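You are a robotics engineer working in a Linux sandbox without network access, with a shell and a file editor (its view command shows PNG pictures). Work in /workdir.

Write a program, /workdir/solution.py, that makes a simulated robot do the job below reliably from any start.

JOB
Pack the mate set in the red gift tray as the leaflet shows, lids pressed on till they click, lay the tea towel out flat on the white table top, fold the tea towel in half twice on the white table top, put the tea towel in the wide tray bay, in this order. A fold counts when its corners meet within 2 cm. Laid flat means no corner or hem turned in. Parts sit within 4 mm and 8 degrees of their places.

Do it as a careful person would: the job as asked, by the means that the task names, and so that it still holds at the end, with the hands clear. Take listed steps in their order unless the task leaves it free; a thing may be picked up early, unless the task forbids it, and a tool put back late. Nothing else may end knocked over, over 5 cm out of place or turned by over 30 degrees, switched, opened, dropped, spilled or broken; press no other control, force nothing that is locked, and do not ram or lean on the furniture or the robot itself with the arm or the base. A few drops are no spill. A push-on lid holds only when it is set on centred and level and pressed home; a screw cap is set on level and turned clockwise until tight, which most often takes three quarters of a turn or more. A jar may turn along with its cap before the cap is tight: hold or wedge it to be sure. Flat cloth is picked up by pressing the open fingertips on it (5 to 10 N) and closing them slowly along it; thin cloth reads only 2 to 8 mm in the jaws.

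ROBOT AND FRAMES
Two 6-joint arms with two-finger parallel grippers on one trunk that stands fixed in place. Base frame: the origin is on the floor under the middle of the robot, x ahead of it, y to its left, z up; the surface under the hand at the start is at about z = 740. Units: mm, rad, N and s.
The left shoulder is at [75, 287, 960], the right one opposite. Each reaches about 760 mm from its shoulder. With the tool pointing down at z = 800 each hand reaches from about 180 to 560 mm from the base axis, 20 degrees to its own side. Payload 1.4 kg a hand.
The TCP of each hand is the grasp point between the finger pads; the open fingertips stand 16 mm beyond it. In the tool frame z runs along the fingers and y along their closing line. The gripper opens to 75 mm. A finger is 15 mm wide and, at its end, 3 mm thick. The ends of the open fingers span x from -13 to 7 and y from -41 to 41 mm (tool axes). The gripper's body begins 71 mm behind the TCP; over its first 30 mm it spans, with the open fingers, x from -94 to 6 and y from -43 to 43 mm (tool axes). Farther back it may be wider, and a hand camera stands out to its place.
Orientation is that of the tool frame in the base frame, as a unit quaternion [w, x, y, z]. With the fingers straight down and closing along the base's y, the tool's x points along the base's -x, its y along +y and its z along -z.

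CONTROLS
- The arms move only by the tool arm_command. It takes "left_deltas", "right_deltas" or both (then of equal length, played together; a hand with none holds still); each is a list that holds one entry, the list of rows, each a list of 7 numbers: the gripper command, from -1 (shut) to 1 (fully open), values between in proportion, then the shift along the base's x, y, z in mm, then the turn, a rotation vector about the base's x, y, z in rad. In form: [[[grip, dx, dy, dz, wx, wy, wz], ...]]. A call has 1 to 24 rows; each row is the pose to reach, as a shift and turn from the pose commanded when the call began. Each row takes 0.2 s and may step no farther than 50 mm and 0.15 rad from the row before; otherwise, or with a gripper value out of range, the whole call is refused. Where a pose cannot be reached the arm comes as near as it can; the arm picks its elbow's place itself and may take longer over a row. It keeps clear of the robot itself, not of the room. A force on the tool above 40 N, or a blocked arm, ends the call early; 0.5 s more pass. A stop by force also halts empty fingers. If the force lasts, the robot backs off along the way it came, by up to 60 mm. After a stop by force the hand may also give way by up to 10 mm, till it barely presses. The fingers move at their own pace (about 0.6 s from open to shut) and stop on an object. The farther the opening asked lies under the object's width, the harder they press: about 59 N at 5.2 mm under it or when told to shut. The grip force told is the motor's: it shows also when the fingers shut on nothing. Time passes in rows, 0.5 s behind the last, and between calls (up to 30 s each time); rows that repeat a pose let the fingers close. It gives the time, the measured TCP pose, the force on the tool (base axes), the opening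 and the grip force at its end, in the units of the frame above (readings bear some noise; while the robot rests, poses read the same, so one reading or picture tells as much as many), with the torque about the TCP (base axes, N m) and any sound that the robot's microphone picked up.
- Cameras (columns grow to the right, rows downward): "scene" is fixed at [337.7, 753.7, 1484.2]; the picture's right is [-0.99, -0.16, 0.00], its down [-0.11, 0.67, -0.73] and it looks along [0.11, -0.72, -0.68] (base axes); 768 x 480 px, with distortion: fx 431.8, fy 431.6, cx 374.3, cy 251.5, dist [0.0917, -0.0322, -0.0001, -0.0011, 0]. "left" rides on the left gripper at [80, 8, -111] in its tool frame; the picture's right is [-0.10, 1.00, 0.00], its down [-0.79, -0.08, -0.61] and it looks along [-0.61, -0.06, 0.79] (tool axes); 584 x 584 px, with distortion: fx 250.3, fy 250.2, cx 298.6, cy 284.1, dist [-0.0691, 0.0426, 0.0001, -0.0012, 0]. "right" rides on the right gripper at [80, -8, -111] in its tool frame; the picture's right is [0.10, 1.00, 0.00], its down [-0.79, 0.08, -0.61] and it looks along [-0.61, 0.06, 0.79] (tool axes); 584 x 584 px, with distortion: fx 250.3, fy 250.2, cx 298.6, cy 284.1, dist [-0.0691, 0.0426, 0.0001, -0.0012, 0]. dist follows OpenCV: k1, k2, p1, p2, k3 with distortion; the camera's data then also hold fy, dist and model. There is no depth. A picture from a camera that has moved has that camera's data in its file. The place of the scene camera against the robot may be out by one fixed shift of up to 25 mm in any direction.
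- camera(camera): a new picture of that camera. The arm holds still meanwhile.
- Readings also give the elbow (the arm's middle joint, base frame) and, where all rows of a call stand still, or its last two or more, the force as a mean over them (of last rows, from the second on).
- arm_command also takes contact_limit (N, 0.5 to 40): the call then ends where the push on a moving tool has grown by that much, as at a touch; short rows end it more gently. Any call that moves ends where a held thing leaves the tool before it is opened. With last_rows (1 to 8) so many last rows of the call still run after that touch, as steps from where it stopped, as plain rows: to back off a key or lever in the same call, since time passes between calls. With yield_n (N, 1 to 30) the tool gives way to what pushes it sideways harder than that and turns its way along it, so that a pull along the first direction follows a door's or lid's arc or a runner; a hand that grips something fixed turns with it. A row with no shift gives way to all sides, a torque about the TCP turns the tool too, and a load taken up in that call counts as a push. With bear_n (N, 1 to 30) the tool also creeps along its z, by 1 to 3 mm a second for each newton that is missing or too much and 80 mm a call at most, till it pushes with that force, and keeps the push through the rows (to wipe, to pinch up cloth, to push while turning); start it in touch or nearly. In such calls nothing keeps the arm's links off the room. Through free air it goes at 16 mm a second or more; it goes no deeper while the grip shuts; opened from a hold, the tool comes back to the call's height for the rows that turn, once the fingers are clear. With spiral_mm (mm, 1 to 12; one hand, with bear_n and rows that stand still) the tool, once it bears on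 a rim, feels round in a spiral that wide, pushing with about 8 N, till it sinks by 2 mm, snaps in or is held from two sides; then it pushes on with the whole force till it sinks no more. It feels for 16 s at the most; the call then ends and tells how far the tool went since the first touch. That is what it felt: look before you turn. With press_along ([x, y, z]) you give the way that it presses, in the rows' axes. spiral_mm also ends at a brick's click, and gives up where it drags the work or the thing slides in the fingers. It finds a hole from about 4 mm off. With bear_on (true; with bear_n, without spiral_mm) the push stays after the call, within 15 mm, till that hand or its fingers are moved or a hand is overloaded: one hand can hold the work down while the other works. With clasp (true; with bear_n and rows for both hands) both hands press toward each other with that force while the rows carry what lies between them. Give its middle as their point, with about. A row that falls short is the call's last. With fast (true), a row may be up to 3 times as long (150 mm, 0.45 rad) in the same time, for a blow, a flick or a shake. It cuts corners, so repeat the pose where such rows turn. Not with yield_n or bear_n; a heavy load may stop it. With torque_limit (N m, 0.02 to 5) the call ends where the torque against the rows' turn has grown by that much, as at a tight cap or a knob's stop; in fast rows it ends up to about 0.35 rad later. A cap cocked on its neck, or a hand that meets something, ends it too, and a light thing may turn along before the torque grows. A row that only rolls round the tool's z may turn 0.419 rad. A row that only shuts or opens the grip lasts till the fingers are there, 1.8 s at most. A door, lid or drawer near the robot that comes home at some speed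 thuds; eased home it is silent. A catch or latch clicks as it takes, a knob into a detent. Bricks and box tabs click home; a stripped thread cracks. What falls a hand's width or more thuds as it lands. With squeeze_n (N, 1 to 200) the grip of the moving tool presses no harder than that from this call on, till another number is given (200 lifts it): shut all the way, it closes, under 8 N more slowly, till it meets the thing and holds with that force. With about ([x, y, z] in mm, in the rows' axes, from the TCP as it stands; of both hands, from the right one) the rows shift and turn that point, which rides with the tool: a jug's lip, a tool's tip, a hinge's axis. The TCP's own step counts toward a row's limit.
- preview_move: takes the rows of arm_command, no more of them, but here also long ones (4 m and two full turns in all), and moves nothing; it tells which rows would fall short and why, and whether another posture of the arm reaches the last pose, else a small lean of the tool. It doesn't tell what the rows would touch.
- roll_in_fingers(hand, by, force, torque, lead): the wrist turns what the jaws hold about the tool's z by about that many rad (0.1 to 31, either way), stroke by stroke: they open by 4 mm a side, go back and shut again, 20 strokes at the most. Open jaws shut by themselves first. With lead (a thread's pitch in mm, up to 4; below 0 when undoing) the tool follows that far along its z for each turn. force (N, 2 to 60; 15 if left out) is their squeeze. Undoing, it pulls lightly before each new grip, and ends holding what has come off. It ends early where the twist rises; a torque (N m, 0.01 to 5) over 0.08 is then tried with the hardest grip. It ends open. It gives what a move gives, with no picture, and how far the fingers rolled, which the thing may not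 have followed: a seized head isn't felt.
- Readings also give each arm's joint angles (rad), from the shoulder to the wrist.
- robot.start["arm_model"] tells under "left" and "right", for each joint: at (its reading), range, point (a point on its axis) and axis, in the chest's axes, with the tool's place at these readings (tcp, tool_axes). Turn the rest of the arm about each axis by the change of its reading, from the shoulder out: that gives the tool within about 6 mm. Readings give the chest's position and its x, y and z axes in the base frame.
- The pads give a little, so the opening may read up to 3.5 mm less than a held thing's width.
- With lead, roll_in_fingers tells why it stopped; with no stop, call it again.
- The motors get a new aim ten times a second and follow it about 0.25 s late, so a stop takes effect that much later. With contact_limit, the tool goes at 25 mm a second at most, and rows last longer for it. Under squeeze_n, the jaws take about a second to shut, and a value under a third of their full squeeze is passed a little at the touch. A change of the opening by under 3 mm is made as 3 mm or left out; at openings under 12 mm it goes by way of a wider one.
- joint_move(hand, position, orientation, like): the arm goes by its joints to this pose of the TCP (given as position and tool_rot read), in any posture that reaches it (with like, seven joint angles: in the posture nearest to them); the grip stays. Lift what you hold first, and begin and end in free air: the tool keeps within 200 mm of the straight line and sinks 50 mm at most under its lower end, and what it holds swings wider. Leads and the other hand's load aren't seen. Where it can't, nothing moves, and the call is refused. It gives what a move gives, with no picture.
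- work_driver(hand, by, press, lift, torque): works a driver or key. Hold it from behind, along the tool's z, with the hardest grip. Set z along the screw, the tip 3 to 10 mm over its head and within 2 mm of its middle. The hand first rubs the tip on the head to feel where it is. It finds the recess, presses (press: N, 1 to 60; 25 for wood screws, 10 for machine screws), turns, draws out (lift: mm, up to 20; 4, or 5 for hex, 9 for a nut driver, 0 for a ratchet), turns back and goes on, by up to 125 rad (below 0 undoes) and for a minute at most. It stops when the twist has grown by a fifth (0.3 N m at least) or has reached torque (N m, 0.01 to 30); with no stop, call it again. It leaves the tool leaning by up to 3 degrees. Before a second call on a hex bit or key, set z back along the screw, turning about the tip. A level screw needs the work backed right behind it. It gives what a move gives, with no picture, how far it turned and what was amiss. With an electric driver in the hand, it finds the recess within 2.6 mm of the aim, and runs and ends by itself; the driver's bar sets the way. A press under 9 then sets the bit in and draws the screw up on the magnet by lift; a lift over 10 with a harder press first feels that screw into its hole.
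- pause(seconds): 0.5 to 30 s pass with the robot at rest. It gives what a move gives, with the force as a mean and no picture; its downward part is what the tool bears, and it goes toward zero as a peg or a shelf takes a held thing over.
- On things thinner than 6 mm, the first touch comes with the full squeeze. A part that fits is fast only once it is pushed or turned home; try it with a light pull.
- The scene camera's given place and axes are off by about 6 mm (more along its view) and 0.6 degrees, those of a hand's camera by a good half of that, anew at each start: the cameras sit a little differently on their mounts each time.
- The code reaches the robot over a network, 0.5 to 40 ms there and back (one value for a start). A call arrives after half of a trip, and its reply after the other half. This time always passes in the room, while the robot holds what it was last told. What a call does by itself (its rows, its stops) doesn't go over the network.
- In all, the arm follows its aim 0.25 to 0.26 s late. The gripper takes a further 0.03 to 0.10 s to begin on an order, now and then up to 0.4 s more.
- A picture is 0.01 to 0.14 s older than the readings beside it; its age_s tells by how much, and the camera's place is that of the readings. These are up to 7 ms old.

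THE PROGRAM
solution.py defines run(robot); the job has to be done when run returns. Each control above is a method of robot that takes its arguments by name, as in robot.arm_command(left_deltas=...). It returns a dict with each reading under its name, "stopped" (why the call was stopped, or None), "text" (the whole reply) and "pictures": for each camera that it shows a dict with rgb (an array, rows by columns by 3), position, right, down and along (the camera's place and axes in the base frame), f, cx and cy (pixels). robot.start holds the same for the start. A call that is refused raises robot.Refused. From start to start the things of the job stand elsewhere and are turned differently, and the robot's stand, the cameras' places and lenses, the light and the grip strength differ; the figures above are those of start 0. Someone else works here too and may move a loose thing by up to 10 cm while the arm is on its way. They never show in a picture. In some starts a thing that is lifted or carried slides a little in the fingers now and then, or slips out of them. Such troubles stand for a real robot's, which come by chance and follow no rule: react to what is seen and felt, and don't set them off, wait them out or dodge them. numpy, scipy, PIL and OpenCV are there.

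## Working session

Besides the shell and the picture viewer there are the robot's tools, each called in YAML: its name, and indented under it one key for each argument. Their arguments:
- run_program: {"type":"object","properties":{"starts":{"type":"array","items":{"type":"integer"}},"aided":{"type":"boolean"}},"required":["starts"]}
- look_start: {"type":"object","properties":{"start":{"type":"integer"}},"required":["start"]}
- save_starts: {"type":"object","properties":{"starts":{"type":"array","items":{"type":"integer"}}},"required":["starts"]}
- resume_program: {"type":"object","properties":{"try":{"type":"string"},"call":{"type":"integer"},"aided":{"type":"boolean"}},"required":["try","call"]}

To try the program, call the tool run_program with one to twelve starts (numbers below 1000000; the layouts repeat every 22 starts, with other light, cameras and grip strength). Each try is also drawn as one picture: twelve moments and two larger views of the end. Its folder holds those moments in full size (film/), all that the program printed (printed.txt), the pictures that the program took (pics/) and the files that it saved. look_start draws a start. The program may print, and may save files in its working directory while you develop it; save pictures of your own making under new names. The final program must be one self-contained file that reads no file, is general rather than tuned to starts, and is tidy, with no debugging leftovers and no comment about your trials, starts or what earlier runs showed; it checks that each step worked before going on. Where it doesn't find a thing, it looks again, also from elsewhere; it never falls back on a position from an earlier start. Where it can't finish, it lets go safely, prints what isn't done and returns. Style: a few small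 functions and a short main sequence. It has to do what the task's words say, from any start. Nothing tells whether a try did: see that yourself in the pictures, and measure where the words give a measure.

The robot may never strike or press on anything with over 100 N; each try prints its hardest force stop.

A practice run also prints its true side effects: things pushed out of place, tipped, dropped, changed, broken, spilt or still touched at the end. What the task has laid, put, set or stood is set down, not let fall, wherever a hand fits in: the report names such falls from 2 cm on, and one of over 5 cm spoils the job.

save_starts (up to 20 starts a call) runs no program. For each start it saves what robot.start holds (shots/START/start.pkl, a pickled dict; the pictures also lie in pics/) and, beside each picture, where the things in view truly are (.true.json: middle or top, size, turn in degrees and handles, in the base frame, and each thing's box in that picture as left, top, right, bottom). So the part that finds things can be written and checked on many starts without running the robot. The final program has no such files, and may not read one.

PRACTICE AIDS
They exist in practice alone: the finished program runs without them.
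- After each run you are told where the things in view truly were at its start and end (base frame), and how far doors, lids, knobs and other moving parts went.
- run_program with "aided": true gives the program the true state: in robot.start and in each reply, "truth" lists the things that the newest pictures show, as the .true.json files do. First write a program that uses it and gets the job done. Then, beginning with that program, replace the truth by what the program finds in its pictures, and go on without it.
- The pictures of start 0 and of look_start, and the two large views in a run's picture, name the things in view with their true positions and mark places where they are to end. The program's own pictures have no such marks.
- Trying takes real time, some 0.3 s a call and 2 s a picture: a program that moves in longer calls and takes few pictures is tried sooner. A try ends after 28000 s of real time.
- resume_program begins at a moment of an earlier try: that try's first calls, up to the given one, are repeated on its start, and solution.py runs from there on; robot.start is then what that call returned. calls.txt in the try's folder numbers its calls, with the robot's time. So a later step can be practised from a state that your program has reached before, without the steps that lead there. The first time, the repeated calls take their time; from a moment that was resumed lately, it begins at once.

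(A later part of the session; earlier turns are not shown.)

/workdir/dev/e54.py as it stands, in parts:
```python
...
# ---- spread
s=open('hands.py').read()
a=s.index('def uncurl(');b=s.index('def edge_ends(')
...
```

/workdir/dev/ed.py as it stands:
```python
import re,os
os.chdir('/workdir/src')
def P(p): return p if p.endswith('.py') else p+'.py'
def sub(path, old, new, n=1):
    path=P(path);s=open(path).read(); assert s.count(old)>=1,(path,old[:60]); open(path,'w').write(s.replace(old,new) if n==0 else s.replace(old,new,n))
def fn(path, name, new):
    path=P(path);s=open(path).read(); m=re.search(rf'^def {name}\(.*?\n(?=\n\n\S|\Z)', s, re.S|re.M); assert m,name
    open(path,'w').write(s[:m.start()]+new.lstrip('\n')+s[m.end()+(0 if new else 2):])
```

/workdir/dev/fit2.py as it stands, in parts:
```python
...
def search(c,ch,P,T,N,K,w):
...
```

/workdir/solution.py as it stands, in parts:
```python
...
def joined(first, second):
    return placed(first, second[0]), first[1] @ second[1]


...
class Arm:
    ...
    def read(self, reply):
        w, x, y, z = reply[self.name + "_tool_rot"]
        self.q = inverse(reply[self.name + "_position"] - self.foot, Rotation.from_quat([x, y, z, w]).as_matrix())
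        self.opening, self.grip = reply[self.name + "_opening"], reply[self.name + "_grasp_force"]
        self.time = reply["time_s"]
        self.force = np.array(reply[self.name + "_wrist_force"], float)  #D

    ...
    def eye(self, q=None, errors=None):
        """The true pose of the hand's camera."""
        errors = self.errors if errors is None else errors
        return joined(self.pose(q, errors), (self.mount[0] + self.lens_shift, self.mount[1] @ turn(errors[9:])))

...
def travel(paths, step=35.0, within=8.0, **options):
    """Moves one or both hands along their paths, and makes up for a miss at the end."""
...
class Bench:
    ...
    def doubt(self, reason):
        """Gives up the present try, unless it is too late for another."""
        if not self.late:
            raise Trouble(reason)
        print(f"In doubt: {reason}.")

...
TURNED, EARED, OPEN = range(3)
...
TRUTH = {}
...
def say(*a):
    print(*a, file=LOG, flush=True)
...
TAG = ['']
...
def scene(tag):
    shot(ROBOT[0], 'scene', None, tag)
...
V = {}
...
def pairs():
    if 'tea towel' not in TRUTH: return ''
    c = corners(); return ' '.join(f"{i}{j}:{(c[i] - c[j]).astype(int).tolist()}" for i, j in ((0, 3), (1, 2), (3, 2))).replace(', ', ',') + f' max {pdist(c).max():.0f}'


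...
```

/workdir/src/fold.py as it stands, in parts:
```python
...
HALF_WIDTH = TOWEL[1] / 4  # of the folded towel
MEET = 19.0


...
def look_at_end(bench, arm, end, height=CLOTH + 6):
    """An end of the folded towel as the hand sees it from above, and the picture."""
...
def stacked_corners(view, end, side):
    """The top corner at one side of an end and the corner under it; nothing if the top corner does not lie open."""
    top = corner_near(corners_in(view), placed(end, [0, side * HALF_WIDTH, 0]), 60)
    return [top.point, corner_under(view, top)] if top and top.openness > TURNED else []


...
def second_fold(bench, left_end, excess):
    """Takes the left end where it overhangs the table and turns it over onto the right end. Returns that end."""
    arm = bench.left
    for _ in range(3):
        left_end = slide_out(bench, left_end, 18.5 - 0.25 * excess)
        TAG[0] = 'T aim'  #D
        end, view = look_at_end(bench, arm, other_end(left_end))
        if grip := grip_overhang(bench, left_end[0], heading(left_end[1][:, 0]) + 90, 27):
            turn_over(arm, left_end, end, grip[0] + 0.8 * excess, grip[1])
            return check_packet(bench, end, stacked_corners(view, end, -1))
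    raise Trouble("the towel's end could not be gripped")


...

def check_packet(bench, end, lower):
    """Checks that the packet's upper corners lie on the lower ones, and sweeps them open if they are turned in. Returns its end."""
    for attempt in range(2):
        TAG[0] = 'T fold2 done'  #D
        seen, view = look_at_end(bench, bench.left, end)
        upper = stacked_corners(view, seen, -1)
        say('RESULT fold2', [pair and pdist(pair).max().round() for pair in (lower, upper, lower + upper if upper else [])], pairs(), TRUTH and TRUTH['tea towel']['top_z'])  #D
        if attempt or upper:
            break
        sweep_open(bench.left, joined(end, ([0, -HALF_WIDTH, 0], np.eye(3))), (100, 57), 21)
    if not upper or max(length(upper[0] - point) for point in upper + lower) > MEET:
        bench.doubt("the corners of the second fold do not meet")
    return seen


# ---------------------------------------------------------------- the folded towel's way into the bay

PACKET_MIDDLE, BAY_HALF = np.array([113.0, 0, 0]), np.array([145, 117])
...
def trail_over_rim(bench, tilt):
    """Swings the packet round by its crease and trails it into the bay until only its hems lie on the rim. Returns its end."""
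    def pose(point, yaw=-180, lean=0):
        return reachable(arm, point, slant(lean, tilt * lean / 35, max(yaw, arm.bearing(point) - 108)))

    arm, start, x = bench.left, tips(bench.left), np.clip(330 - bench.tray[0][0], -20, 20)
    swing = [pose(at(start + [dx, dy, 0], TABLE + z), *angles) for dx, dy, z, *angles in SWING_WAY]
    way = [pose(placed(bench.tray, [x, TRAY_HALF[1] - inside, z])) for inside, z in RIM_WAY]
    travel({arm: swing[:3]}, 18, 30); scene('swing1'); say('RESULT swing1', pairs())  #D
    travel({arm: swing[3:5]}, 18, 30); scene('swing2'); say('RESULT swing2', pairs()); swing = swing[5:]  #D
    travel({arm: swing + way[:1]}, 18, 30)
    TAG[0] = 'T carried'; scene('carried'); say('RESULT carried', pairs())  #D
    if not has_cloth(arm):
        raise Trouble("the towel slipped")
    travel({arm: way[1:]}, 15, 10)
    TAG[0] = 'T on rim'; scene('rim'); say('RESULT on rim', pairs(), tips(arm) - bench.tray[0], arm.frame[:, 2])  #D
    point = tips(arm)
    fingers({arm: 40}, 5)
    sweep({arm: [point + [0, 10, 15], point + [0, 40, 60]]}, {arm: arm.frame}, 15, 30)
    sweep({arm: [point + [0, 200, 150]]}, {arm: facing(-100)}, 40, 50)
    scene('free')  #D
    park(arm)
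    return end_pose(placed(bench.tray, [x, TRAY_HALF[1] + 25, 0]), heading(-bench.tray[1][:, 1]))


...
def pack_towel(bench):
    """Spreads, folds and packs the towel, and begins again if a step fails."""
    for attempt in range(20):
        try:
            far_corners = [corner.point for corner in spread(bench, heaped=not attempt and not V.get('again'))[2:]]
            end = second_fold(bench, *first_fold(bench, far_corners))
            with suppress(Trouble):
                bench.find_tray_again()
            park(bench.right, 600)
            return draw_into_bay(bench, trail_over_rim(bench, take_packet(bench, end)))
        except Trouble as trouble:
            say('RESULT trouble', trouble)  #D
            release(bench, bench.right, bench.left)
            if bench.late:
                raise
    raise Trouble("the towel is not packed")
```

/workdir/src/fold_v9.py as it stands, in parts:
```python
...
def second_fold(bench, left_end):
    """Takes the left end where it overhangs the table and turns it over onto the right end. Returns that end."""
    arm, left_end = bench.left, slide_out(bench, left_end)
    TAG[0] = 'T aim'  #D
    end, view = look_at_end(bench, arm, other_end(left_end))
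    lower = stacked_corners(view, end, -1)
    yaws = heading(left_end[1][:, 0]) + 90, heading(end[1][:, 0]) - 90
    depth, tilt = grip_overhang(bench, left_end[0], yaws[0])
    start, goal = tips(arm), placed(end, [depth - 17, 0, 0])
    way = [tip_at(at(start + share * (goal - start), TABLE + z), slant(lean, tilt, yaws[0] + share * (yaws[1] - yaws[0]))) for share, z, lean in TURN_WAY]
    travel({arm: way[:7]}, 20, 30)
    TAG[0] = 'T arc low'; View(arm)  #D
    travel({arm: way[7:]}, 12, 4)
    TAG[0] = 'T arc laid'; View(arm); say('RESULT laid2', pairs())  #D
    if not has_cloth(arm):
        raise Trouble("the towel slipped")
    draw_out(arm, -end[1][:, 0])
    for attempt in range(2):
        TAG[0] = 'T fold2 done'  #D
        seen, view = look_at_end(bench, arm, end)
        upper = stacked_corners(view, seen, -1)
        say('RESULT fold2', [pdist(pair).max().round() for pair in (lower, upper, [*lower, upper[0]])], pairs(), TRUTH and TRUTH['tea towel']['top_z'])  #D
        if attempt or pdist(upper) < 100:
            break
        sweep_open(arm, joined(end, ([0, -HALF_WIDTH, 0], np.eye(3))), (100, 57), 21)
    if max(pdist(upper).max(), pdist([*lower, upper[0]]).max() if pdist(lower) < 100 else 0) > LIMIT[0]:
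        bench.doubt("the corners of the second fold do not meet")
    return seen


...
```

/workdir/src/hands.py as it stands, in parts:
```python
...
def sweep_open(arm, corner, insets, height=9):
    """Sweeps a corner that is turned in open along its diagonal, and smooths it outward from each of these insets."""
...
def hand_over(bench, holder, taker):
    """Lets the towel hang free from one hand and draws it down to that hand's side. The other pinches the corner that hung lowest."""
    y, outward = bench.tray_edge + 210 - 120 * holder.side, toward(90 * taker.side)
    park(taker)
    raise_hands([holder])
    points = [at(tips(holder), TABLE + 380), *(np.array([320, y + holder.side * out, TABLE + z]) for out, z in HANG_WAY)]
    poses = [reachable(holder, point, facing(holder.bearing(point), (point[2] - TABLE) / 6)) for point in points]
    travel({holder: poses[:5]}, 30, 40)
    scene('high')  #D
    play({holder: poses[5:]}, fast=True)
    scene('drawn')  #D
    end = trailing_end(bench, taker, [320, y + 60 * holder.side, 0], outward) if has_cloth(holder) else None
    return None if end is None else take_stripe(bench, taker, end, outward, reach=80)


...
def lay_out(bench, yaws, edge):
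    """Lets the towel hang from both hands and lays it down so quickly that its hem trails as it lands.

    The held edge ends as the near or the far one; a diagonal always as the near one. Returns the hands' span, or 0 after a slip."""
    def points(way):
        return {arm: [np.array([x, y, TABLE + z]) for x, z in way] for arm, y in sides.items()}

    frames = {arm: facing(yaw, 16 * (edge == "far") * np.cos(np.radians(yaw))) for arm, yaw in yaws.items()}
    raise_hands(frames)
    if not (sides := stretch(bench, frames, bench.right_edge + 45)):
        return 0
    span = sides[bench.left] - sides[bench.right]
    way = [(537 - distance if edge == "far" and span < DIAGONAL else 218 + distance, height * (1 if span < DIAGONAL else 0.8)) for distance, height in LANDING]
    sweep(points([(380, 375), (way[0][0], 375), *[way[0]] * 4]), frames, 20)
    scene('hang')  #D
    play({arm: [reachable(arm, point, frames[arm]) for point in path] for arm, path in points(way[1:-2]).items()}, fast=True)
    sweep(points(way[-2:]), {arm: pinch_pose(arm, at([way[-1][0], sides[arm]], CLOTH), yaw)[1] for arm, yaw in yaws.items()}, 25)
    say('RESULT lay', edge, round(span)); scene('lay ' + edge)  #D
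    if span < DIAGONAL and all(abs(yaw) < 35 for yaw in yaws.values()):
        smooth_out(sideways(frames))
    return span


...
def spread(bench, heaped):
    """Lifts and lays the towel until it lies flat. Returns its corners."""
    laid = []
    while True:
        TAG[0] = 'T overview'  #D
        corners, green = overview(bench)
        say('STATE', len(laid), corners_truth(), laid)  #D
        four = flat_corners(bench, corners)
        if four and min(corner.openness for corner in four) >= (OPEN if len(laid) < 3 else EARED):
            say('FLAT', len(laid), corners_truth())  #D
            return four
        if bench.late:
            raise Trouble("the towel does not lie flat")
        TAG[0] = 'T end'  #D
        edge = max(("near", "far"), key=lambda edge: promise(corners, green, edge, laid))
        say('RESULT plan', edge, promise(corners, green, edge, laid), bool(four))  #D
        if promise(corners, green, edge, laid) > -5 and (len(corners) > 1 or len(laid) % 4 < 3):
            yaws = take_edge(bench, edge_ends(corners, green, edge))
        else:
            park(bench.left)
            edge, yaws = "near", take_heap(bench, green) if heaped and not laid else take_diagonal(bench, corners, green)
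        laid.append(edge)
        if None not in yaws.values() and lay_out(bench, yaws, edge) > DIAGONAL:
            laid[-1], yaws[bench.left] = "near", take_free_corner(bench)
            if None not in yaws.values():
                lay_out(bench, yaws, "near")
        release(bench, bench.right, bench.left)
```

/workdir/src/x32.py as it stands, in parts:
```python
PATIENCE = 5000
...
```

```bash
cd /workdir; cat > dev/cg3.py <<'EOF'
import re,glob,sys,numpy as np
rows=[]
for f in sorted(sum((glob.glob(f'/workdir/runs/{r}_start*/log.txt') for r in sys.argv[1:]),[])):
    tag=None
    for l in open(f):
        m=re.search(r'PIC (\d+) left (T [a-z0-9 ]+) (\[\[.*\]\])',l)
        if m:tag=m[2];c=np.array(eval(m[3]));n=m[1]
        m=re.search(r'RESULT end \[\s*(\S+)\s+(\S+).*\] (-?\d+) width (\d+)',l)
        if m:h=int(m[3]);w=int(m[4])
        if l.startswith('under') and tag in('T fold1 check','T aim','T fold2 done'):
            b,rim,cr=map(float,l.split()[1:]);u=np.array([np.cos(np.radians(h)),np.sin(np.radians(h))]);o=np.array([u[1],-u[0]])*np.sign(u[1])
            d=(c[3]-c[0] if tag=='T fold2 done' else c[1]-c[2] if h>0 else c[0]-c[3])[:2]
            if abs(d).max()<30:rows.append((tag,f.split('/')[3],n,round(d@o),rim,2*cr-345,2*w-345,round(d@u),round(b)))
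for r in sorted(rows,key=lambda r:(r[0]=='T fold2 done',r[3])):
    if r[0]!='T aim':print(*r)
EOF
python3 dev/cg3.py 053 054 055
```

```text
T fold1 check 053_start37 41 -20 -15.0 -39.0 -43 -19 -2
T fold1 check 054_start8 43 -14 -8.0 -15.11200000000008 -3 -6 -1
T fold1 check 053_start1 33 -13 -9.0 -19.0 -3 -9 0
T fold1 check 053_start31 51 -10 -10.0 -53.0 -35 -14 -1
T fold1 check 055_start16 32 -10 -6.0 -57.0 -47 -3 -2
T fold1 check 055_start39 34 -9 1.0 1.0 -5 -3 1
T fold1 check 054_start39 49 -8 2.66 -5.0 -15 7 -8
T fold1 check 053_start50 134 -7 -3.6679999999999993 -13.0 -7 2 0
T fold1 check 053_start66 121 -7 -5.0 -57.0 -49 -5 0
T fold1 check 055_start11 57 -7 -7.0 -11.0 -1 -9 1
T fold1 check 053_start16 125 -6 -4.0 -87.0 -81 -7 0
T fold1 check 055_start16 33 -6 6.196 7.0 -9 5 7
T fold1 check 053_start11 41 -5 0.0 -9.0 -15 -15 1
T fold1 check 053_start73 32 -5 -5.0 -57.0 -49 -2 0
T fold1 check 053_start76 120 -5 -4.0 -43.0 -37 -8 1
T fold1 check 053_start16 119 -4 -2.0 -23.0 -23 -10 -1
T fold1 check 054_start37 41 -4 -1.0 -29.0 -29 -6 -3
T fold1 check 055_start31 58 -4 -5.0 -9.0 -3 0 -1
T fold1 check 053_start50 135 -3 10.0 -29.0 -51 -12 -1
T fold1 check 053_start3 73 -2 -3.0 -55.0 -49 -4 1
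T fold1 check 053_start73 33 -2 -3.0 -5.0 -3 1 2
T fold1 check 054_start1 44 -2 -3.0 -5.0 -1 -13 -1
T fold1 check 055_start31 57 -2 3.0 -33.0 -41 2 5
T fold1 check 055_start73 41 -1 -2.0 -3.0 -1 0 -2
T fold1 check 054_start78 41 0 -3.0 -25.0 -23 -1 -1
T fold1 check 055_start8 59 0 5.0 5.0 -7 7 10
T fold1 check 054_start76 60 1 -2.0 -41.1279999999997 -39 -2 -1
T fold1 check 054_start78 42 1 14.0 9.0 -21 7 6
T fold1 check 053_start11 99 2 1.0 -3.0 -9 -7 0
T fold1 check 053_start76 121 2 2.0 3.0 -5 9 6
T fold1 check 055_start1 42 2 4.200000000000001 5.0 -7 -2 -3
T fold1 check 055_start8 58 2 -3.0 -83.19999999999982 -79 -9 0
T fold1 check 053_start3 74 3 1.0 1.0 -3 3 2
T fold1 check 054_start76 61 3 1.3640000000000008 -5.0 -11 9 2
T fold1 check 055_start50 59 3 -4.0 -25.0 -21 -7 -1
T fold1 check 053_start11 42 5 9.0 1.0 -21 6 8
T fold1 check 055_start76 57 5 -1.0 -51.0 -53 4 5
T fold1 check 053_start1 34 6 1.0 -3.0 -9 9 7
T fold1 check 053_start16 126 6 1.0 -19.0 -25 12 12
T fold1 check 053_start8 121 6 -3.0 -31.0 -27 6 5
T fold1 check 053_start8 122 6 5.064 9.0 -7 9 6
T fold1 check 055_start39 33 6 -3.0 -9.0 -5 5 7
T fold1 check 055_start78 42 6 -2.0 -37.0 -35 1 0
T fold1 check 053_start31 52 7 6.0 5.0 -11 12 12
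T fold1 check 054_start66 58 7 -2.0 -15.0 -13 2 0
T fold1 check 054_start8 42 7 0.0 -33.0 -35 12 14
T fold1 check 055_start73 40 8 -2.0 -39.0 -37 3 5
T fold1 check 053_start66 122 11 -3.0 -15.0 -13 8 0
T fold1 check 055_start37 59 11 13.0 3.0 -25 6 2
T fold1 check 054_start50 61 12 -4.0 -19.0 -13 -5 -1
T fold1 check 055_start1 41 13 0.0 3.0 -1 4 5
T fold1 check 055_start11 56 14 -3.0 -7.0 -5 8 8
T fold1 check 055_start50 60 14 4.0 -1.0 -11 10 1
T fold1 check 053_start16 120 18 0.0 -9.0 -11 14 17
T fold2 done 055_start37 68 -21 -8.0 -9.0 3 -7 -2
T fold2 done 053_start16 135 -17 -13.0 -13.0 -41 -11 1
T fold2 done 055_start78 52 -17 -13.0 -13.0 11 -4 0
T fold2 done 053_start66 131 -13 -8.0 -13.0 -1 -10 -2
T fold2 done 055_start50 69 -12 -11.0 -21.0 -1 -3 6
T fold2 done 053_start11 52 -10 0.0 -1.0 -31 -4 0
T fold2 done 055_start76 69 -7 -2.0 -7.0 -5 2 1
T fold2 done 054_start78 50 -6 -1.0 -1.0 -3 -4 -1
T fold2 done 053_start31 61 -5 -11.0 -19.0 -1 -6 -1
T fold2 done 053_start1 42 -4 -4.0 -9.0 -3 -5 -1
T fold2 done 053_start76 131 -2 1.0 1.0 -13 -1 -1
T fold2 done 053_start8 131 -2 0.0 7.0 3 3 0
T fold2 done 055_start1 51 -2 2.0 5.0 -1 4 11
T fold2 done 055_start8 67 -2 -3.0 7.0 9 -3 -4
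T fold2 done 053_start3 83 -1 0.0 5.0 1 0 -1
T fold2 done 053_start73 41 0 2.0 7.0 -1 6 5
T fold2 done 055_start39 43 0 2.0 11.0 3 9 8
T fold2 done 054_start8 52 2 1.0 17.0 13 12 16
T fold2 done 055_start73 49 4 -1.0 -1.0 -3 8 9
T fold2 done 055_start11 65 5 3.0 9.0 -1 8 10
T fold2 done 054_start39 57 11 -1.2080000000000002 21.0 21 -17 -6
T fold2 done 054_start76 70 12 4.0 25.0 13 -4 4
```

```bash
cd /workdir; grep -E "^PIC" runs/056_start39/log.txt | cut -c1-130; grep -E "^  t" runs/056_start39/log.txt | cut -c1-140 | head -12; cat build.py; grep -E "^PIC" runs/053_start66/log.txt | sed -n 132,175p | cut -c1-120
```

```text
PIC 0 scene begin [[432, 310, 746], [429, 321, 741], [424, 315, 741], [433, 327, 748]] 0.24 788.0
PIC 1 scene swing1 [[375, 285, 746], [380, 294, 741], [372, 295, 741], [388, 297, 747]] 0.23 813.0
PIC 2 scene swing2 [[313, 310, 746], [323, 311, 741], [319, 318, 741], [330, 307, 747]] 0.23 823.0
PIC 3 scene carried [[301, 186, 745], [302, 176, 741], [309, 179, 741], [297, 169, 747]] 0.22 836.0
PIC 4 scene rim [[253, -150, 763], [259, -152, 761], [265, -153, 750], [253, -161, 782]] 0.2 848.0
PIC 5 scene free [[253, -151, 763], [259, -153, 761], [265, -153, 750], [253, -161, 783]] 0.25 786.0
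PIC 6 right T bay look [[253, -151, 763], [259, -153, 761], [265, -153, 750], [253, -161, 783]] 0.25 786.0
PIC 7 right T bay look [[430, -187, 752], [426, -190, 748], [427, -190, 746], [414, -188, 752]] 0.26 764.0
PIC 8 right T bay look [[442, -214, 751], [439, -216, 748], [439, -217, 746], [426, -213, 752]] 0.26 764.0
PIC 9 scene place [[442, -214, 751], [439, -216, 748], [439, -217, 746], [426, -213, 752]] 0.26 764.0
  t322.2 r557 l n14 [491.3 478.3 794. ] e [-3.8  1.9 -7.6] [0.  0.8 0. ] F [-0.7  0.3 -1. ] op 3.0  
  t325.0 r566 l n11 [535.3 336.3 794. ] e [ 0.4  0.9 -0.8] [-0.4 -0.2  0. ] F [ 4.4  0.8 -1.3] op 3.0  
  t330.3 r580 l n25 [330.  -23.8 806. ] e [3.1 2.3 2.4] [ 0.3 -0.2  0.1] F [ 0.   0.4 -0.5] op 3.0  
  t331.0 r582 l n25 [330.  -23.8 806. ] e [-1.6 -0.  -1.2] [ 0.  -0.1 -0. ] F [-2.   2.8  1.3] op 3.0  
  t336.2 r597 l n23 [ 333.  -309.1  816.2] e [ 0.3  2.5 -4.9] [ 1.   0.4 -0. ] F [-0.6  0.2  0.1] op 3.0  
  t338.9 r602 l n6 [ 333.4 -306.6  811.3] e [ 0.3 -1.7 -1.8] [-0.6 -0.3  0. ] F [0.  2.6 0.2] op 40.1  
  t340.9 r603 l n7 [ 333.3 -266.4  871.3] e [-2.3 -1.5  6. ] [-0.4  0.1 -0.3] F [ 0.8 -6.  -0.3] op 40.1  
  t344.4 r605 l n15 [ 326.7 -119.3  963.8] e [ 2.5 -1.1 -0.9] [ 0.5 -0.2 -0. ] F [-2.6  4.1 -1.7] op 40.1  
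  t349.1 r609 l n21 [330. 500. 990.] e [-0.8 -0.2  2.9] [ 0.4 -0.2  0.2] F [-3.  -3.3 -2.5] op 40.1  
  t351.9 r610 r n11 [ 365.  -168.8  952. ] e [ 0.7 -2.7 -3.1] [-0.2 -0.1 -0.4] F [-3.2 -1.5 -1.6] op 74.7  
  t355.5 r613 r n15 [ 365.5 -259.9  788. ] e [ 0.6 -0.6  0.2] [-0.2  0.  -0.2] F [-0.1  0.8  1.3] op 55.7  
  t357.0 r616 r n5 [ 365.5 -259.9  762. ] e [-0.6  1.3  1. ] [0.3 0.1 0.5] F [-0.2  0.6  8.4] op 55.7  
import sys
parts=sys.argv[1:]
src=''.join(open(f'src/{p}.py').read() for p in parts)
compile(src,'solution.py','exec')
open('solution.py','w').write(src)
PIC 131 left T fold2 done [[439, 69, 742], [434, 79, 743], [438, 86, 741], [426, 59, 743]] 0.26 765.0
PIC 132 right T fold2 done [[439, 69, 742], [434, 79, 743], [438, 86, 741], [426, 59, 743]] 0.26 765.0
PIC 133 left T turned [[438, 527, 741], [428, 523, 743], [421, 527, 741], [446, 514, 743]] 0.26 765.0
PIC 134 left T turned [[436, 545, 741], [426, 540, 743], [420, 542, 731], [444, 532, 744]] 0.26 765.0
PIC 135 left T under [[441, 511, 742], [431, 507, 743], [424, 512, 741], [445, 497, 745]] 0.26 765.0
PIC 136 left T held [[440, 538, 751], [429, 534, 749], [423, 539, 747], [446, 525, 746]] 0.25 765.0
PIC 137 left T carried [[451, -264, 932], [440, -268, 918], [436, -265, 928], [455, -275, 917]] 0.09 965.0
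PIC 138 scene carried [[450, -263, 931], [439, -268, 918], [435, -265, 927], [454, -274, 917]] 0.09 965.0
PIC 139 left T on rim [[422, -183, 777], [433, -185, 770], [420, -164, 772], [458, -183, 766]] 0.15 807.0
PIC 140 right T bay look [[421, -183, 776], [432, -187, 769], [420, -167, 779], [456, -188, 764]] 0.15 799.0
PIC 141 right T bay look [[451, -230, 746], [441, -237, 753], [411, -223, 749], [461, -247, 746]] 0.15 782.0
PIC 142 left T overview [[451, -230, 746], [441, -237, 753], [411, -223, 749], [461, -247, 746]] 0.15 782.0
PIC 143 left T overview [[451, -230, 746], [441, -237, 753], [411, -223, 749], [461, -247, 746]] 0.15 782.0
PIC 144 left T overview [[451, -230, 746], [441, -237, 753], [411, -223, 749], [461, -247, 746]] 0.15 782.0
PIC 145 left T overview [[451, -230, 746], [441, -237, 753], [411, -223, 749], [461, -247, 746]] 0.15 782.0
PIC 146 scene high [[326, 153, 1054], [339, 171, 797], [297, 194, 914], [307, 164, 1355]] 0.13 1370.0
PIC 147 scene drawn [[386, -126, 760], [383, 40, 741], [279, -22, 741], [322, -271, 950]] 0.27 965.0
PIC 148 left T drag [[385, -126, 760], [383, 40, 741], [279, -22, 741], [322, -271, 949]] 0.27 963.0
PIC 149 left T end [[385, -126, 760], [383, 40, 741], [279, -22, 741], [322, -271, 949]] 0.27 963.0
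PIC 150 left T end [[385, -126, 760], [383, 40, 741], [279, -22, 741], [321, -271, 948]] 0.27 963.0
PIC 151 scene hang [[485, 276, 967], [530, 511, 1020], [485, 322, 815], [550, -16, 1022]] 0.25 1048.0
PIC 152 scene lay near [[156, 277, 766], [199, 512, 753], [290, 316, 741], [213, -16, 744]] 0.27 788.0
PIC 153 left T drag [[153, -32, 475], [207, 50, 256], [109, -36, 373], [205, -30, 741]] 0.11 770.0
PIC 154 left T overview [[183, -32, 95], [196, 54, 64], [91, -111, 113], [125, -234, 1]] 0.19 141.0
PIC 155 left T overview [[183, -32, 95], [196, 54, 64], [91, -111, 113], [125, -234, 1]] 0.19 141.0
PIC 156 left T overview [[183, -32, 95], [196, 54, 64], [91, -111, 112], [125, -234, 1]] 0.19 141.0
PIC 157 left T overview [[183, -32, 95], [196, 54, 64], [91, -111, 112], [125, -234, 1]] 0.19 141.0
PIC 158 left T overview [[183, -32, 95], [196, 54, 64], [91, -111, 112], [125, -234, 1]] 0.19 141.0
PIC 159 left T overview [[183, -32, 95], [196, 54, 64], [91, -111, 112], [125, -234, 1]] 0.19 141.0
PIC 160 left T overview [[183, -32, 95], [196, 54, 64], [91, -111, 112], [125, -234, 1]] 0.19 141.0
PIC 161 left T overview [[183, -32, 95], [196, 54, 64], [91, -111, 112], [125, -234, 1]] 0.19 141.0
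PIC 162 left T overview [[183, -32, 95], [196, 54, 64], [91, -111, 112], [125, -234, 1]] 0.19 141.0
PIC 163 left T overview [[183, -32, 95], [196, 54, 64], [91, -111, 112], [125, -234, 1]] 0.19 141.0
PIC 164 left T overview [[183, -32, 95], [196, 54, 64], [91, -111, 112], [125, -234, 1]] 0.19 141.0
PIC 165 left T overview [[183, -32, 95], [196, 54, 64], [91, -111, 112], [125, -234, 1]] 0.19 141.0
PIC 166 left T overview [[183, -32, 95], [196, 54, 64], [91, -111, 112], [125, -234, 1]] 0.19 141.0
PIC 167 left T overview [[183, -32, 95], [196, 54, 64], [91, -111, 112], [125, -234, 1]] 0.19 141.0
PIC 168 left T overview [[183, -32, 95], [196, 54, 64], [91, -111, 112], [125, -234, 1]] 0.19 141.0
PIC 169 left T overview [[183, -32, 95], [196, 54, 64], [91, -111, 112], [125, -234, 1]] 0.19 141.0
PIC 170 left T overview [[183, -32, 95], [196, 54, 64], [91, -111, 112], [125, -234, 1]] 0.19 141.0
PIC 171 left T overview [[183, -32, 95], [196, 54, 64], [91, -111, 112], [125, -234, 1]] 0.19 141.0
PIC 172 left T overview [[183, -32, 95], [196, 54, 64], [91, -111, 112], [125, -234, 1]] 0.19 141.0
PIC 173 left T overview [[183, -32, 95], [196, 54, 64], [91, -111, 112], [125, -234, 1]] 0.19 141.0
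PIC 174 left T overview [[183, -32, 95], [196, 54, 64], [91, -111, 112], [125, -234, 1]] 0.19 141.0
```

```bash
cd /workdir; cat src/tray.py src/parts.py
```

```text
# ---------------------------------------------------------------- the tray, and the arms' errors

TRAY_HALF = np.array([150.0, 212.5, 0.0])
TRAY_CORNERS = TRAY_HALF * [[1, 1, 0], [-1, 1, 0], [-1, -1, 0], [1, -1, 0]]
TRAY_FLOOR, TRAY_RIM, RING_TOP, CLIP_TOP = 5.0, 30.5, 26.2, 32.8
RINGS = {"green": (95, -82), "pink": (95, -166), "orange": (5, -82), "cup": (5, -166)}
RING_SIZE = 33.2, 28.2
CLIPS = [(-90, -90.2), (-90, -165.2)]
TRAY_LOOKS = {"right": [(-70, 0, 250, 0, 0), (-30, 20, 230, -85, 0), (-50, 10, 230, -30, 10), (-20, -40, 220, 35, 12),
                        (-10, -20, 260, 5, 15)],
              "left": [(-30, 250, 220, -75, 22), (-50, 200, 210, -50, 20), (30, 210, 190, -100, 22), (0, 160, 220, -75, 20),
                       (20, 280, 240, -85, 30)]}
BAY = np.array([0.0, 89.0, TRAY_FLOOR])


def tray_red(view):
    return (view.r - view.g > 0.55) & (view.g - view.b < 0.22) & (view.g - view.b > -0.4) & (view.free > 0)


def tray_sides(eye, layer):
    """The tray's silhouette: the foot of the sides that face the eye, the rim of the others."""
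    curves = []
    for start, end in zip(TRAY_CORNERS, np.roll(TRAY_CORNERS, -1, 0)):
        middle = (start + end) / 2
        height = 1 if (eye - middle) @ middle > 0 else TRAY_RIM
        curves.append((line(start, end, 42)[1:-1] + height * UP, layer))
    return curves


def tray_outline(view, eye):
    bright, red = view.rgb[..., 1] * 1.5, view.r - view.g
    curves = tray_sides(eye, red)
    for ring in RINGS.values():
        front, top = heading(eye[:2] - ring), at(ring, RING_TOP)
        curves += [(circle(top, RING_SIZE[0]), bright), (circle(top, RING_SIZE[1])[::-1], bright),
                   (circle(at(ring, TRAY_FLOOR), RING_SIZE[0], front - 60, front + 60, 10), -red)]
    for clip in CLIPS:
        for side in (1, -1):
            for start, end in (([15.8, -1.5], [15.8, 1.5]), ([12, 4.2], [9, 4.2]), ([9, -4.2], [12, -4.2])):
                curves.append((at(clip, CLIP_TOP) + side * line(at(start, 0), at(end, 0), 2), bright))
    return curves


def find_tray(view, near, least=0.65):
    """The tray's pose from a picture that shows most of it within a hand's length of this point, or None."""
    steps = np.arange(-400, 401, 5.0)
    spots = np.stack(np.meshgrid(steps, steps, [0], indexing="ij"), -1)[:, :, 0]
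    red = sample((tray_red(view) - 0.4) * view.free, view.project(at(near, TABLE + 25) + spots)).astype(np.float32)
    best = []
    for yaw in np.radians(np.arange(-24, 25, 4)):
        beyond = (np.abs(spots[26:-26, 26:-26] @ about(2, yaw)) - TRAY_HALF)[..., :2].max(-1)
        score = cv2.matchTemplate(red, np.float32(np.where(beyond < 0, 1, -1.0 * (beyond < 35))), cv2.TM_CCORR)
        best.append((score.max(), yaw, steps[54 + np.array(np.unravel_index(score.argmax(), score.shape))]))
    _, yaw, shift = max(best, key=lambda entry: entry[0])
    spread, smooth = [30, 30, 20, 5, 5, 5], cv2.blur(np.float32(tray_red(view)), (5, 5))
    guess = at(near[:2] + shift, TABLE), about(2, yaw)
    guess, _ = fit([view], lambda _, eye: tray_sides(eye, smooth), guess, spread, (24, 12))
    pose, share = fit([view], tray_outline, guess, spread, (10, 6, 3, 2))
    return pose if share > least else None


def finger_outline(view, _):
    dark, curves = -2 * view.rgb[..., 0], []
    for side in (1, -1):
        inside, outside = finger_edges(side, view.arm.opening)
        for points in (line(*inside[::-1], 12), line(*outside[:2], 10)[1:-1], line(*outside[1:], 8)[1:]):
            curves.append((points[::-side], dark))
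    return curves


def calibrate_camera(arm, views):
    """Finds the camera's place from where it sees the fingers, and its white from the table."""
    shifts, whites = [], []
    for view in views:
        free, view.free = view.free, np.ones_like(view.free)
        pose, share = fit([view], finger_outline, view.hand, [4, 4, 4, 0.5, 0.5, 0.5], (10, 4, 2))
        view.free = free
        shifts += [placed(undone(view.hand), pose[0])] * int(1 + 10 * share ** 4)
        pale = view.rgb[(view.rgb.max(2) < 1.22 * view.rgb.min(2)) & (free > 0) & (view.rgb.max(2) < 1.3)]
        whites.append(pale[pale[:, 1] > np.percentile(pale[:, 1], 50)])
    arm.lens_shift = arm.lens_shift - np.median(shifts, 0)
    arm.white = arm.white * np.median(np.vstack(whites), 0)


def calibrate_arm(arm, sightings, tray):
    """Finds the arm's errors, and the tray's pose unless given, from (joint angles, tray as the camera saw it)."""
    spread = np.r_[np.radians([1, 1, 1, 3, 3, 3]), 10, 10, 10, np.radians([0.4] * 3)]

    def tray_for(x):
        return tray or (at(x[12:14] * 300, TABLE), about(2, x[14] / 10))

    def misses(x):
        return np.array([(placed(joined(arm.eye(q, x[:12] * spread), seen), TRAY_CORNERS)
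                          - placed(tray_for(x), TRAY_CORNERS)).ravel() for q, seen in sightings])

    x, scatter = np.zeros(15), np.full((len(sightings), 1), 10.0)
    for _ in range(4):
        x = least_squares(lambda x: np.r_[(misses(x) / scatter).ravel(), x], x).x
        scatter = 2.5 + (misses(x) ** 2).mean(1, keepdims=True) / 2.5
    arm.errors = x[:12] * spread
    return tray_for(x), np.abs(misses(x)).max(1)


def look_from(arm, point, yaw, tilt):
    move(arm, point, arm.leaned(point, facing(yaw, tilt)), step=45, within=30)
    return View(arm)


def calibrate(arm, tray=None):
    """Looks at the tray from several sides and learns the arm's errors from it. Returns the tray's pose."""
    centre = tray[0] if tray else np.array([330.0, -340.0, TABLE])
    views, sightings = [], []
    for *offset, yaw, tilt in TRAY_LOOKS[arm.name] * 2:
        views.append(look_from(arm, centre + offset, yaw, tilt))
        seen = find_tray(views[-1], centre)
        say('tray', seen and seen[0], FITS[-1][1].sum() if FITS else '')  #D
        if seen:
            sightings.append((views[-1].q, joined(undone(views[-1].eye), seen)))
            centre = calibrate_arm(arm, sightings, tray)[0][0]
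        if len(sightings) == 4:
            calibrate_camera(arm, views)
            found, misses = calibrate_arm(arm, sightings, tray)
            say('cal', found[0], np.degrees(arm.errors[:6]), arm.errors[6:9], arm.lens_shift, misses)  #D
            return found
    raise Trouble(f"the {arm.name} camera does not find the tray")


# ---------------------------------------------------------------- the mate set

BOARD_TOP = TABLE + 6
RADIUS = 27.5
HEIGHTS = {"tin": 85.0, "cup": 79.0, "lid": 16.0}
LABEL_EDGES = np.array([2.4, 11.3, 16.7, 74.6])
CUP_PROFILE = np.array([[1.0, 6, 14, 24, 36, 50, 62, 72], [22.3, 24.3, 26.2, 26.5, 26.7, 26.5, 24.1, 24.4]])
CUP_RIM = np.array([73.9, 23.8, 78.9, 20.2])
TINTS = {"green": (-1, 1, 0), "pink": (0, -2, 2), "orange": (0.5, 0.5, -1), "cup": (-1.2, 0.8, -1)}


def paint(view, colour):
    """How much each pixel looks like this colour of the set, from 0 to 1."""
    red, yellow = view.r - view.g, view.g - view.b
    if colour == "green":
        return ramp(-red, 0.0, 0.45) * ramp(yellow, 0, 0.2)
    if colour == "pink":
        return ramp(-yellow - 0.25 * red, -0.01, 0.13) * ramp(red, 0.1, 0.3)
    if colour == "cup":
        return ramp(-view.g, 0.95, 1.25) * ramp(yellow, 0.05, 0.3) * ramp(red, 0.1, 0.3) * ramp(-view.r, 0.5, 0.8)
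    return ramp(red, 0.28, 0.48) * ramp(yellow, 0.05, 0.3) * np.maximum(ramp(view.r, -0.9, -0.5), ramp(yellow, 0.8, 1.1))


def flanks(heights, radii, eye):
    """Where the silhouette of a turned shape touches it: the angle from the eye's side, and both curves."""
    off = np.arccos(np.clip((radii - np.gradient(radii, heights) * (heights - eye[2])) / length(eye[:2]), -1, 1))
    angles = np.arctan2(eye[1], eye[0]) + np.array([off, -off])
    right, left = np.dstack([radii * np.cos(angles), radii * np.sin(angles), [heights] * 2])
    return np.degrees(off), [right, left[::-1]]


def part_outline(kind, colour):
    def outline(view, eye):
        layer, front = view.tint(TINTS[colour]), heading(eye)

        def arc(height, radius, half, middle=front):
            return circle(height * UP, radius, middle - half, middle + half, 16)

        if kind == "tin":
            off, curves = flanks(np.linspace(20, 70, 14), np.full(14, RADIUS), eye)
            curves += [arc(height, RADIUS, 0.85 * off[0])[::(-1) ** k] for k, height in enumerate(LABEL_EDGES)]
        elif kind == "lid":
            off = np.degrees(np.arccos(min(1, RADIUS / length(eye[:2]))))
            curves = [arc(-1.2, 27.7, off), *(arc(15.6, 27.2, 90 - off / 2, front + side * (90 + off / 2)) for side in (1, -1))]
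            layer = view.tint((2, -2, 0)) if colour == "orange" else layer
            return [(points, layer) for points in curves] + [(arc(15.6, 27.2, 0.8 * off), view.g)]
        else:
            heights = np.linspace(1, 70, 24)
            radii = CubicSpline(*CUP_PROFILE)(heights)
            off, curves = flanks(heights, radii, eye)
            curves += [arc(heights[0], radii[0], off[0]), arc(*CUP_RIM[:2], 55)[::-1]]
            return [(points, layer) for points in curves] + [(circle(CUP_RIM[2] * UP, CUP_RIM[3]), -view.g)]
        return [(points, layer) for points in curves]

    return outline


def spot(view, kind, colour, near, reach):
    """The pose of an upright part that stands within reach of a point, on the board or as high as that point; or None."""
    steps, floor = np.arange(-reach, reach + 1, 4.0), near[2] if near[2] > BOARD_TOP + 40 else BOARD_TOP
    spots = at(near, floor) + np.stack(np.meshgrid(steps, steps, [0]), -1).reshape(-1, 3)
    front = unit((view.eye[0] - spots) * [1, 1, 0])
    axes = np.stack([front, np.cross(UP, front), 0 * front + UP], 1)
    if kind == "lid":
        inside = np.vstack([circle(16 * UP, 20, 0, 315, 8), circle(6 * UP, 26, -40, 40, 3), [[0, 0, 16]]])
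        outside = np.vstack([circle(16 * UP, 38, 90, 270, 7), circle(0 * UP, 38, -60, 60, 5)])
    else:
        inside = np.vstack([circle(height * UP, 24, -55, 55, 3) for height in (9, 25, 58, 68)])
        outside = [[0, y, z] for y in (-38, 38) for z in (20, 40, 60)] + [[42, -15, 0], [42, 15, 0], [-40, 0, 90]]
    layer = (paint(view, colour) - 0.3) * view.free
    score = [sample(layer, view.project(spots[:, None] + np.array(points) @ axes)).mean(1) for points in (inside, outside)]
    score, peaks = score[0] - score[1], []
    while len(peaks) < 3 and score.max() > 0.3:
        apart = length(spots - spots[score.argmax()])
        peaks.append(spots[(score > score.max() - 0.08) & (apart < 25)].mean(0))
        score[apart < 40] = 0
    middle, pose, share = HEIGHTS[kind] / 2 * UP, None, 0
    for lean in [np.zeros(3), *circle(0, 0.18, 0, 300, 6)]:
        for peak in peaks:
            if share < 0.8:
                guess = peak + middle - turn(lean) @ middle, turn(lean)
                found = settle(view, kind, colour, guess, [10, 10, 1.5, 4, 4, 0])
                if found[1] > share and found[0][1][2, 2] > 0.95 and abs(found[0][0][2] - floor) < 12:
                    pose, share = found
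    SCORE[:] = len(peaks), share  #D
    return pose if share > 0.5 else None


def settle(view, kind, colour, guess, spread):
    """The best fit of a part near a guess of its pose, and the share of its outline that was found."""
    scale = 1000 / length(guess[0] - view.eye[0])
    return max((fit([view], part_outline(kind, colour), guess, spread, [*np.round(scale * np.array(first)), 3, 2])
                for first in ([1], [2, 1], [3.5, 2, 1])), key=lambda found: found[1])


def grounds(view):
    """How much each pixel looks like the board, and like the tray rather than its red gleam on steel."""
    red = cv2.morphologyEx(view.r - view.g, cv2.MORPH_OPEN, np.ones((5, 5)))
    return ramp(view.g - view.b, 0.05, 0.45), ramp(red, 0.25, 1.1)


def straw_outline(view, eye):
    """The straw lies along its x, with the bulb at the positive end."""
    across, layer = unit(np.cross(eye, [1, 0, 0])) * np.sign(eye[2]), -np.maximum(*grounds(view))
    angles = np.radians(np.linspace(-125, 125, 22))[:, None]
    bulb = [66.5, 0, 0] + 11 * np.cos(angles) * [1, 0, 0] + 6.7 * np.sin(angles) * across
    return [(line([-74, 0, 0], [52, 0, 0], 24)[::side] - side * 3.6 * across, layer) for side in (1, -1)] + [(bulb, layer)]


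def spot_straw(view, near, reach):
    """The pose of the straw if it lies within reach of a point and at about that height, or None."""
    steps = np.arange(-reach - 100, reach + 101, 2.0)
    spots = np.stack(np.meshgrid(steps, steps, [0], indexing="ij"), -1)[:, :, 0]
    layers = [np.float32(sample((0.4 - layer) * view.free, view.project(near + spots))) for layer in grounds(view)]
    inner, best = spots[reach // 2:-(reach // 2), reach // 2:-(reach // 2)], []
    for yaw in np.radians(np.arange(0, 360, 3)):
        x, y = np.moveaxis((inner @ about(2, yaw))[..., :2], 2, 0)
        beyond = np.minimum(np.hypot(np.maximum(np.abs(x) - 74, 0), y) - 3.5, np.hypot(np.maximum(np.abs(x - 66) - 4, 0), y) - 7)
        inside, *sides = (np.float32(mask / mask.sum()) for mask in (beyond < 0, *((np.abs(beyond - 5) < 3) & (side * y > 0) for side in (1, -1))))
        for layer in layers:
            score = np.minimum(*(cv2.matchTemplate(layer, inside - side, cv2.TM_CCORR) for side in sides))
            best.append((score.max(), yaw, steps[50 + np.array(np.unravel_index(score.argmax(), score.shape))]))
    best.sort(key=lambda entry: -entry[0])
    fits = [(*fit([view], straw_outline, (near + at(shift, 0), about(2, yaw + flip * np.pi)), [6, 6, 0.3, 0, 0.3, 4]), flip)
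            for _, yaw, shift in best[:2] for flip in (0, 1)]
    pose, share, _ = max(fits, key=lambda found: found[1] - 0.1 * found[2])
    SCORE[:] = round(float(best[0][0]), 2), round(float(share), 2)  #D
    return pose if share > (0.3 if reach < 100 else 0.5) and best[0][0] > 0.25 else None
```

```bash
cd /workdir/dev; cat > /tmp/e.py <<'EOF'
from ed import *
sub('fold.py', "MEET = 19.0\n", "MEET = 20.0\n")
sub('fold.py', "return check_packet(bench, end, stacked_corners(view, end, -1))", '''lower = stacked_corners(view, end, -1)
            return check_packet(bench, end, lower and [lower[0], lower[1] + max(excess, 0) * end[1][:, 0]])''')
fn('fold.py', 'check_packet', '''def check_packet(bench, end, lower):
    """Checks that the packet's upper corners lie on the lower ones, and sweeps them open if they are turned in. Returns its end."""
    for attempt in range(2):
        TAG[0] = 'T fold2 done'  #D
        seen, view = look_at_end(bench, bench.left, end)
        upper = stacked_corners(view, seen, -1)
        say('RESULT fold2', [pair and pdist(pair).max().round() for pair in (lower, upper, lower + upper if upper else [])], pairs(), TRUTH and TRUTH['tea towel']['top_z'])  #D
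        if attempt or upper:
            break
        sweep_open(bench.left, joined(end, ([0, -HALF_WIDTH, 0], np.eye(3))), (100, 57), 21)
    overshoot = max((end[0] - seen[0]) @ end[1][:, 0], 0)
    lower = [point + 0.3 * overshoot * end[1][:, 0] for point in lower]  # a grip that takes too much cloth draws the lower half back
    say('RESULT judged', round(overshoot), upper and round(pdist(upper + lower).max()))  #D
    if not upper or pdist(upper + lower).max() > MEET:
        bench.doubt("the corners of the second fold do not meet")
    return seen
''')
sub('fold.py', "np.clip(330 - bench.tray[0][0], -20, 20)", "np.clip(315 - bench.tray[0][0], -30, 10)")
sub('fold.py', '''    travel({arm: swing[:3]}, 18, 30); scene('swing1'); say('RESULT swing1', pairs())  #D
    travel({arm: swing[3:5]}, 18, 30); scene('swing2'); say('RESULT swing2', pairs()); swing = swing[5:]  #D
''', '')
sub('fold.py', "    scene('free')  #D\n", '')
sub('fold.py', "heaped=not attempt and not V.get('again')", "heaped=not attempt")
sub('fold.py', "for attempt in range(20):\n        try:", "for attempt in range(12):\n        try:")
sub('hands.py', "(OPEN if len(laid) < 3 else EARED)", "(EARED if len(laid) > 5 or bench.late else OPEN)")
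sub('hands.py', "    scene('high')  #D\n", "")
sub('hands.py', "    scene('hang')  #D\n", "")
EOF
PYTHONPATH=. python3 /tmp/e.py; cd ..; cat > final.py <<'EOF'
"""final.py PATIENCE -> solution.py without any debugging"""
import sys,re,ast
src=''.join(open(f'src/{p}.py').read() for p in 'core vision tray parts pack towel hands fold main'.split())
src=''.join(l for l in src.splitlines(True) if not l.rstrip().endswith('#D'))
src=re.sub(r'PATIENCE = [\d.]+',f'PATIENCE = {float(sys.argv[1])}',src)
t=ast.parse(src)
import builtins
used=[n.id for n in ast.walk(t) if isinstance(n,ast.Name) and isinstance(n.ctx,ast.Load)]
attrs={n.attr for n in ast.walk(t) if isinstance(n,ast.Attribute) and isinstance(n.ctx,ast.Load)}
bound={n.id for n in ast.walk(t) if isinstance(n,ast.Name) and not isinstance(n.ctx,ast.Load)}|{n.arg for n in ast.walk(t) if isinstance(n,ast.arg)}
defs={n.name for n in ast.walk(t) if isinstance(n,(ast.FunctionDef,ast.ClassDef))}|{(a.asname or a.name) for n in ast.walk(t) if isinstance(n,(ast.Import,ast.ImportFrom)) for a in n.names}|{n.name for n in ast.walk(t) if isinstance(n,ast.ExceptHandler)}
print('undefined',set(used)-bound-defs-set(dir(builtins)))
print('unused',(bound|defs)-set(used)-attrs)
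print('unused attrs',{n.attr for n in ast.walk(t) if isinstance(n,ast.Attribute) and not isinstance(n.ctx,ast.Load)}-attrs)
for f in ast.walk(t):
    if isinstance(f,ast.FunctionDef):
        N=[n for n in ast.walk(f) if isinstance(n,ast.Name)];ld={n.id for n in N if isinstance(n.ctx,ast.Load)}
        u=({n.id for n in N if isinstance(n.ctx,ast.Store)}|{a.arg for a in f.args.args})-ld-{'_','self'}
        if u:print(' ',f.name,u)
print(len(src.splitlines()),'lines; longest',sorted(map(len,src.splitlines()))[-8:])
open(sys.argv[2] if len(sys.argv)>2 else 'solution.py','w').write(src)
EOF
python3 final.py 1000 /tmp/final.py; cat dev/fake.py; cat src/x32.py
```

```text
undefined set()
unused {'run', '_', '__init__'}
unused attrs set()
  calibrate {'misses'}
  patches {'count'}
  draw_into_bay {'view'}
1900 lines; longest [144, 145, 146, 147, 149, 152, 154, 159]
"""a crude stand-in robot for dry runs of the towel code"""
import sys,pickle,numpy as np,cv2,os
from scipy.spatial.transform import Rotation as Ro
os.chdir('/tmp')
G={};exec(compile(open('/workdir/solution.py').read(),'solution.py','exec'),G)
at,toward,about=G['at'],G['toward'],G['about']
class Fake:
    class Refused(Exception):pass
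    def __init__(s):
        s.start=pickle.load(open('/workdir/shots/0/start.pkl','rb'));s.st={k:v for k,v in s.start.items()};s.t=0;s.calls=0
        s.mount={n:G['joined'](G['undone'](s.pose(n)),G['camera_pose'](s.start['pictures'][n])) for n in('left','right')}
        s.towel=(at([208,-70],742),about(2,np.pi/2)@about(0,np.pi));s.size=(460,345);s.rays={}
    def pose(s,n):
        w,x,y,z=s.st[n+'_tool_rot'];return np.array(s.st[n+'_position'],float),Ro.from_quat([x,y,z,w]).as_matrix()
    def reply(s):
        s.calls+=1;c=[G['placed'](s.towel,p).tolist() for p in([0,0,0],[460,0,0],[460,345,0],[0,345,0])]
        return dict(s.st,time_s=s.t,stopped=None,text='',truth=[dict(name='tea towel',own_corners=c,lies_open=1,centre=[0,0,0],top_z=745),dict(name='red gift tray',centre=[360,-390,757])])
    def arm_command(s,**k):
        for n in('left','right'):
            if n+'_deltas' in k:
                rows=np.array(k[n+'_deltas'][0]);assert 1<=len(rows)<=24 and np.isfinite(rows).all()
                p,f=s.pose(n);r=rows[-1];x,y,z,w=Ro.from_matrix(G['turn'](r[4:])@f).as_quat()
                s.st[n+'_position']=p+r[1:4];s.st[n+'_tool_rot']=[w,x,y,z];s.st[n+'_opening']=max(2,(r[0]+1)*37.5);s.st[n+'_grasp_force']=50*(r[0]<-.9)
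        s.t+=.5+.2*len(rows);return s.reply()
    def camera(s,camera):
        P=dict(s.start['pictures'][camera])
        if camera!='scene':
            p,f=G['joined'](s.pose(camera),s.mount[camera]);P.update(position=p,right=f[:,0],down=f[:,1],along=f[:,2])
            if camera not in s.rays:
                uv=np.stack(np.meshgrid(np.arange(584.),np.arange(584.)),-1).reshape(-1,1,2)
                s.rays[camera]=np.c_[cv2.undistortPoints(uv,np.array([[P['f'],0,P['cx']],[0,P['fy'],P['cy']],[0,0,1]]),np.array(P['dist'],float))[:,0],np.ones(len(uv))]
            d=s.rays[camera]@f.T;g=p+d*(742-p[2])/np.minimum(d[:,2:],-.01);x,y,_=G['placed'](G['undone'](s.towel),g).T
            on=(x>0)&(x<s.size[0])&(y>0)&(y<s.size[1]);e=np.minimum(x,460-x)
            gr=((e>18.6)&(e<34.6))|((e>46)&(e<53))|((e>80)&((((x-101.5+32.125)%64.25-32.125)/8.2)**2+(((y-48+41.5)%83-41.5)/15.8)**2<1))
            im=np.full((len(g),3),185,np.uint8);im[on]=200;im[on&gr]=(50,120,70);P['rgb']=im.reshape(584,584,3)
        return dict(s.reply(),pictures={camera:P})
R=Fake();G['ROBOT'].append(R) if 'ROBOT' in G else 0
class B:pass
b=B();b.left,b.right=G['Arm'](R,'left'),G['Arm'](R,'right');b.tray=np.array([360.,-390,740]),np.eye(3);b.tray_edge=-178;b.right_edge=-70;b.d=np.zeros(3)
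PATIENCE = 5000
STOP = 1090
class Stop(Exception): pass
_note = note
def note(reply, *a):
    _note(reply, *a)
    if reply['time_s'] > STOP: raise Stop()
FULL = lambda: start_no() % 2 == 0
_pack_set, _pack_towel, _towel_view = pack_set, pack_towel, towel_view
def pack_set(b):
    if FULL(): _pack_set(b)
def towel_view(b, *a):
    view = _towel_view(b, *a)
    if not FULL(): view.hide(placed(b.tray, [(x, y, z) for x in (165, 380) for y in (-260, 250) for z in (0, 90)]))
    return view
def pack_towel(b):
    while True:
        _pack_towel(b); say('RESULT PACKED'); V['again'] = True
```

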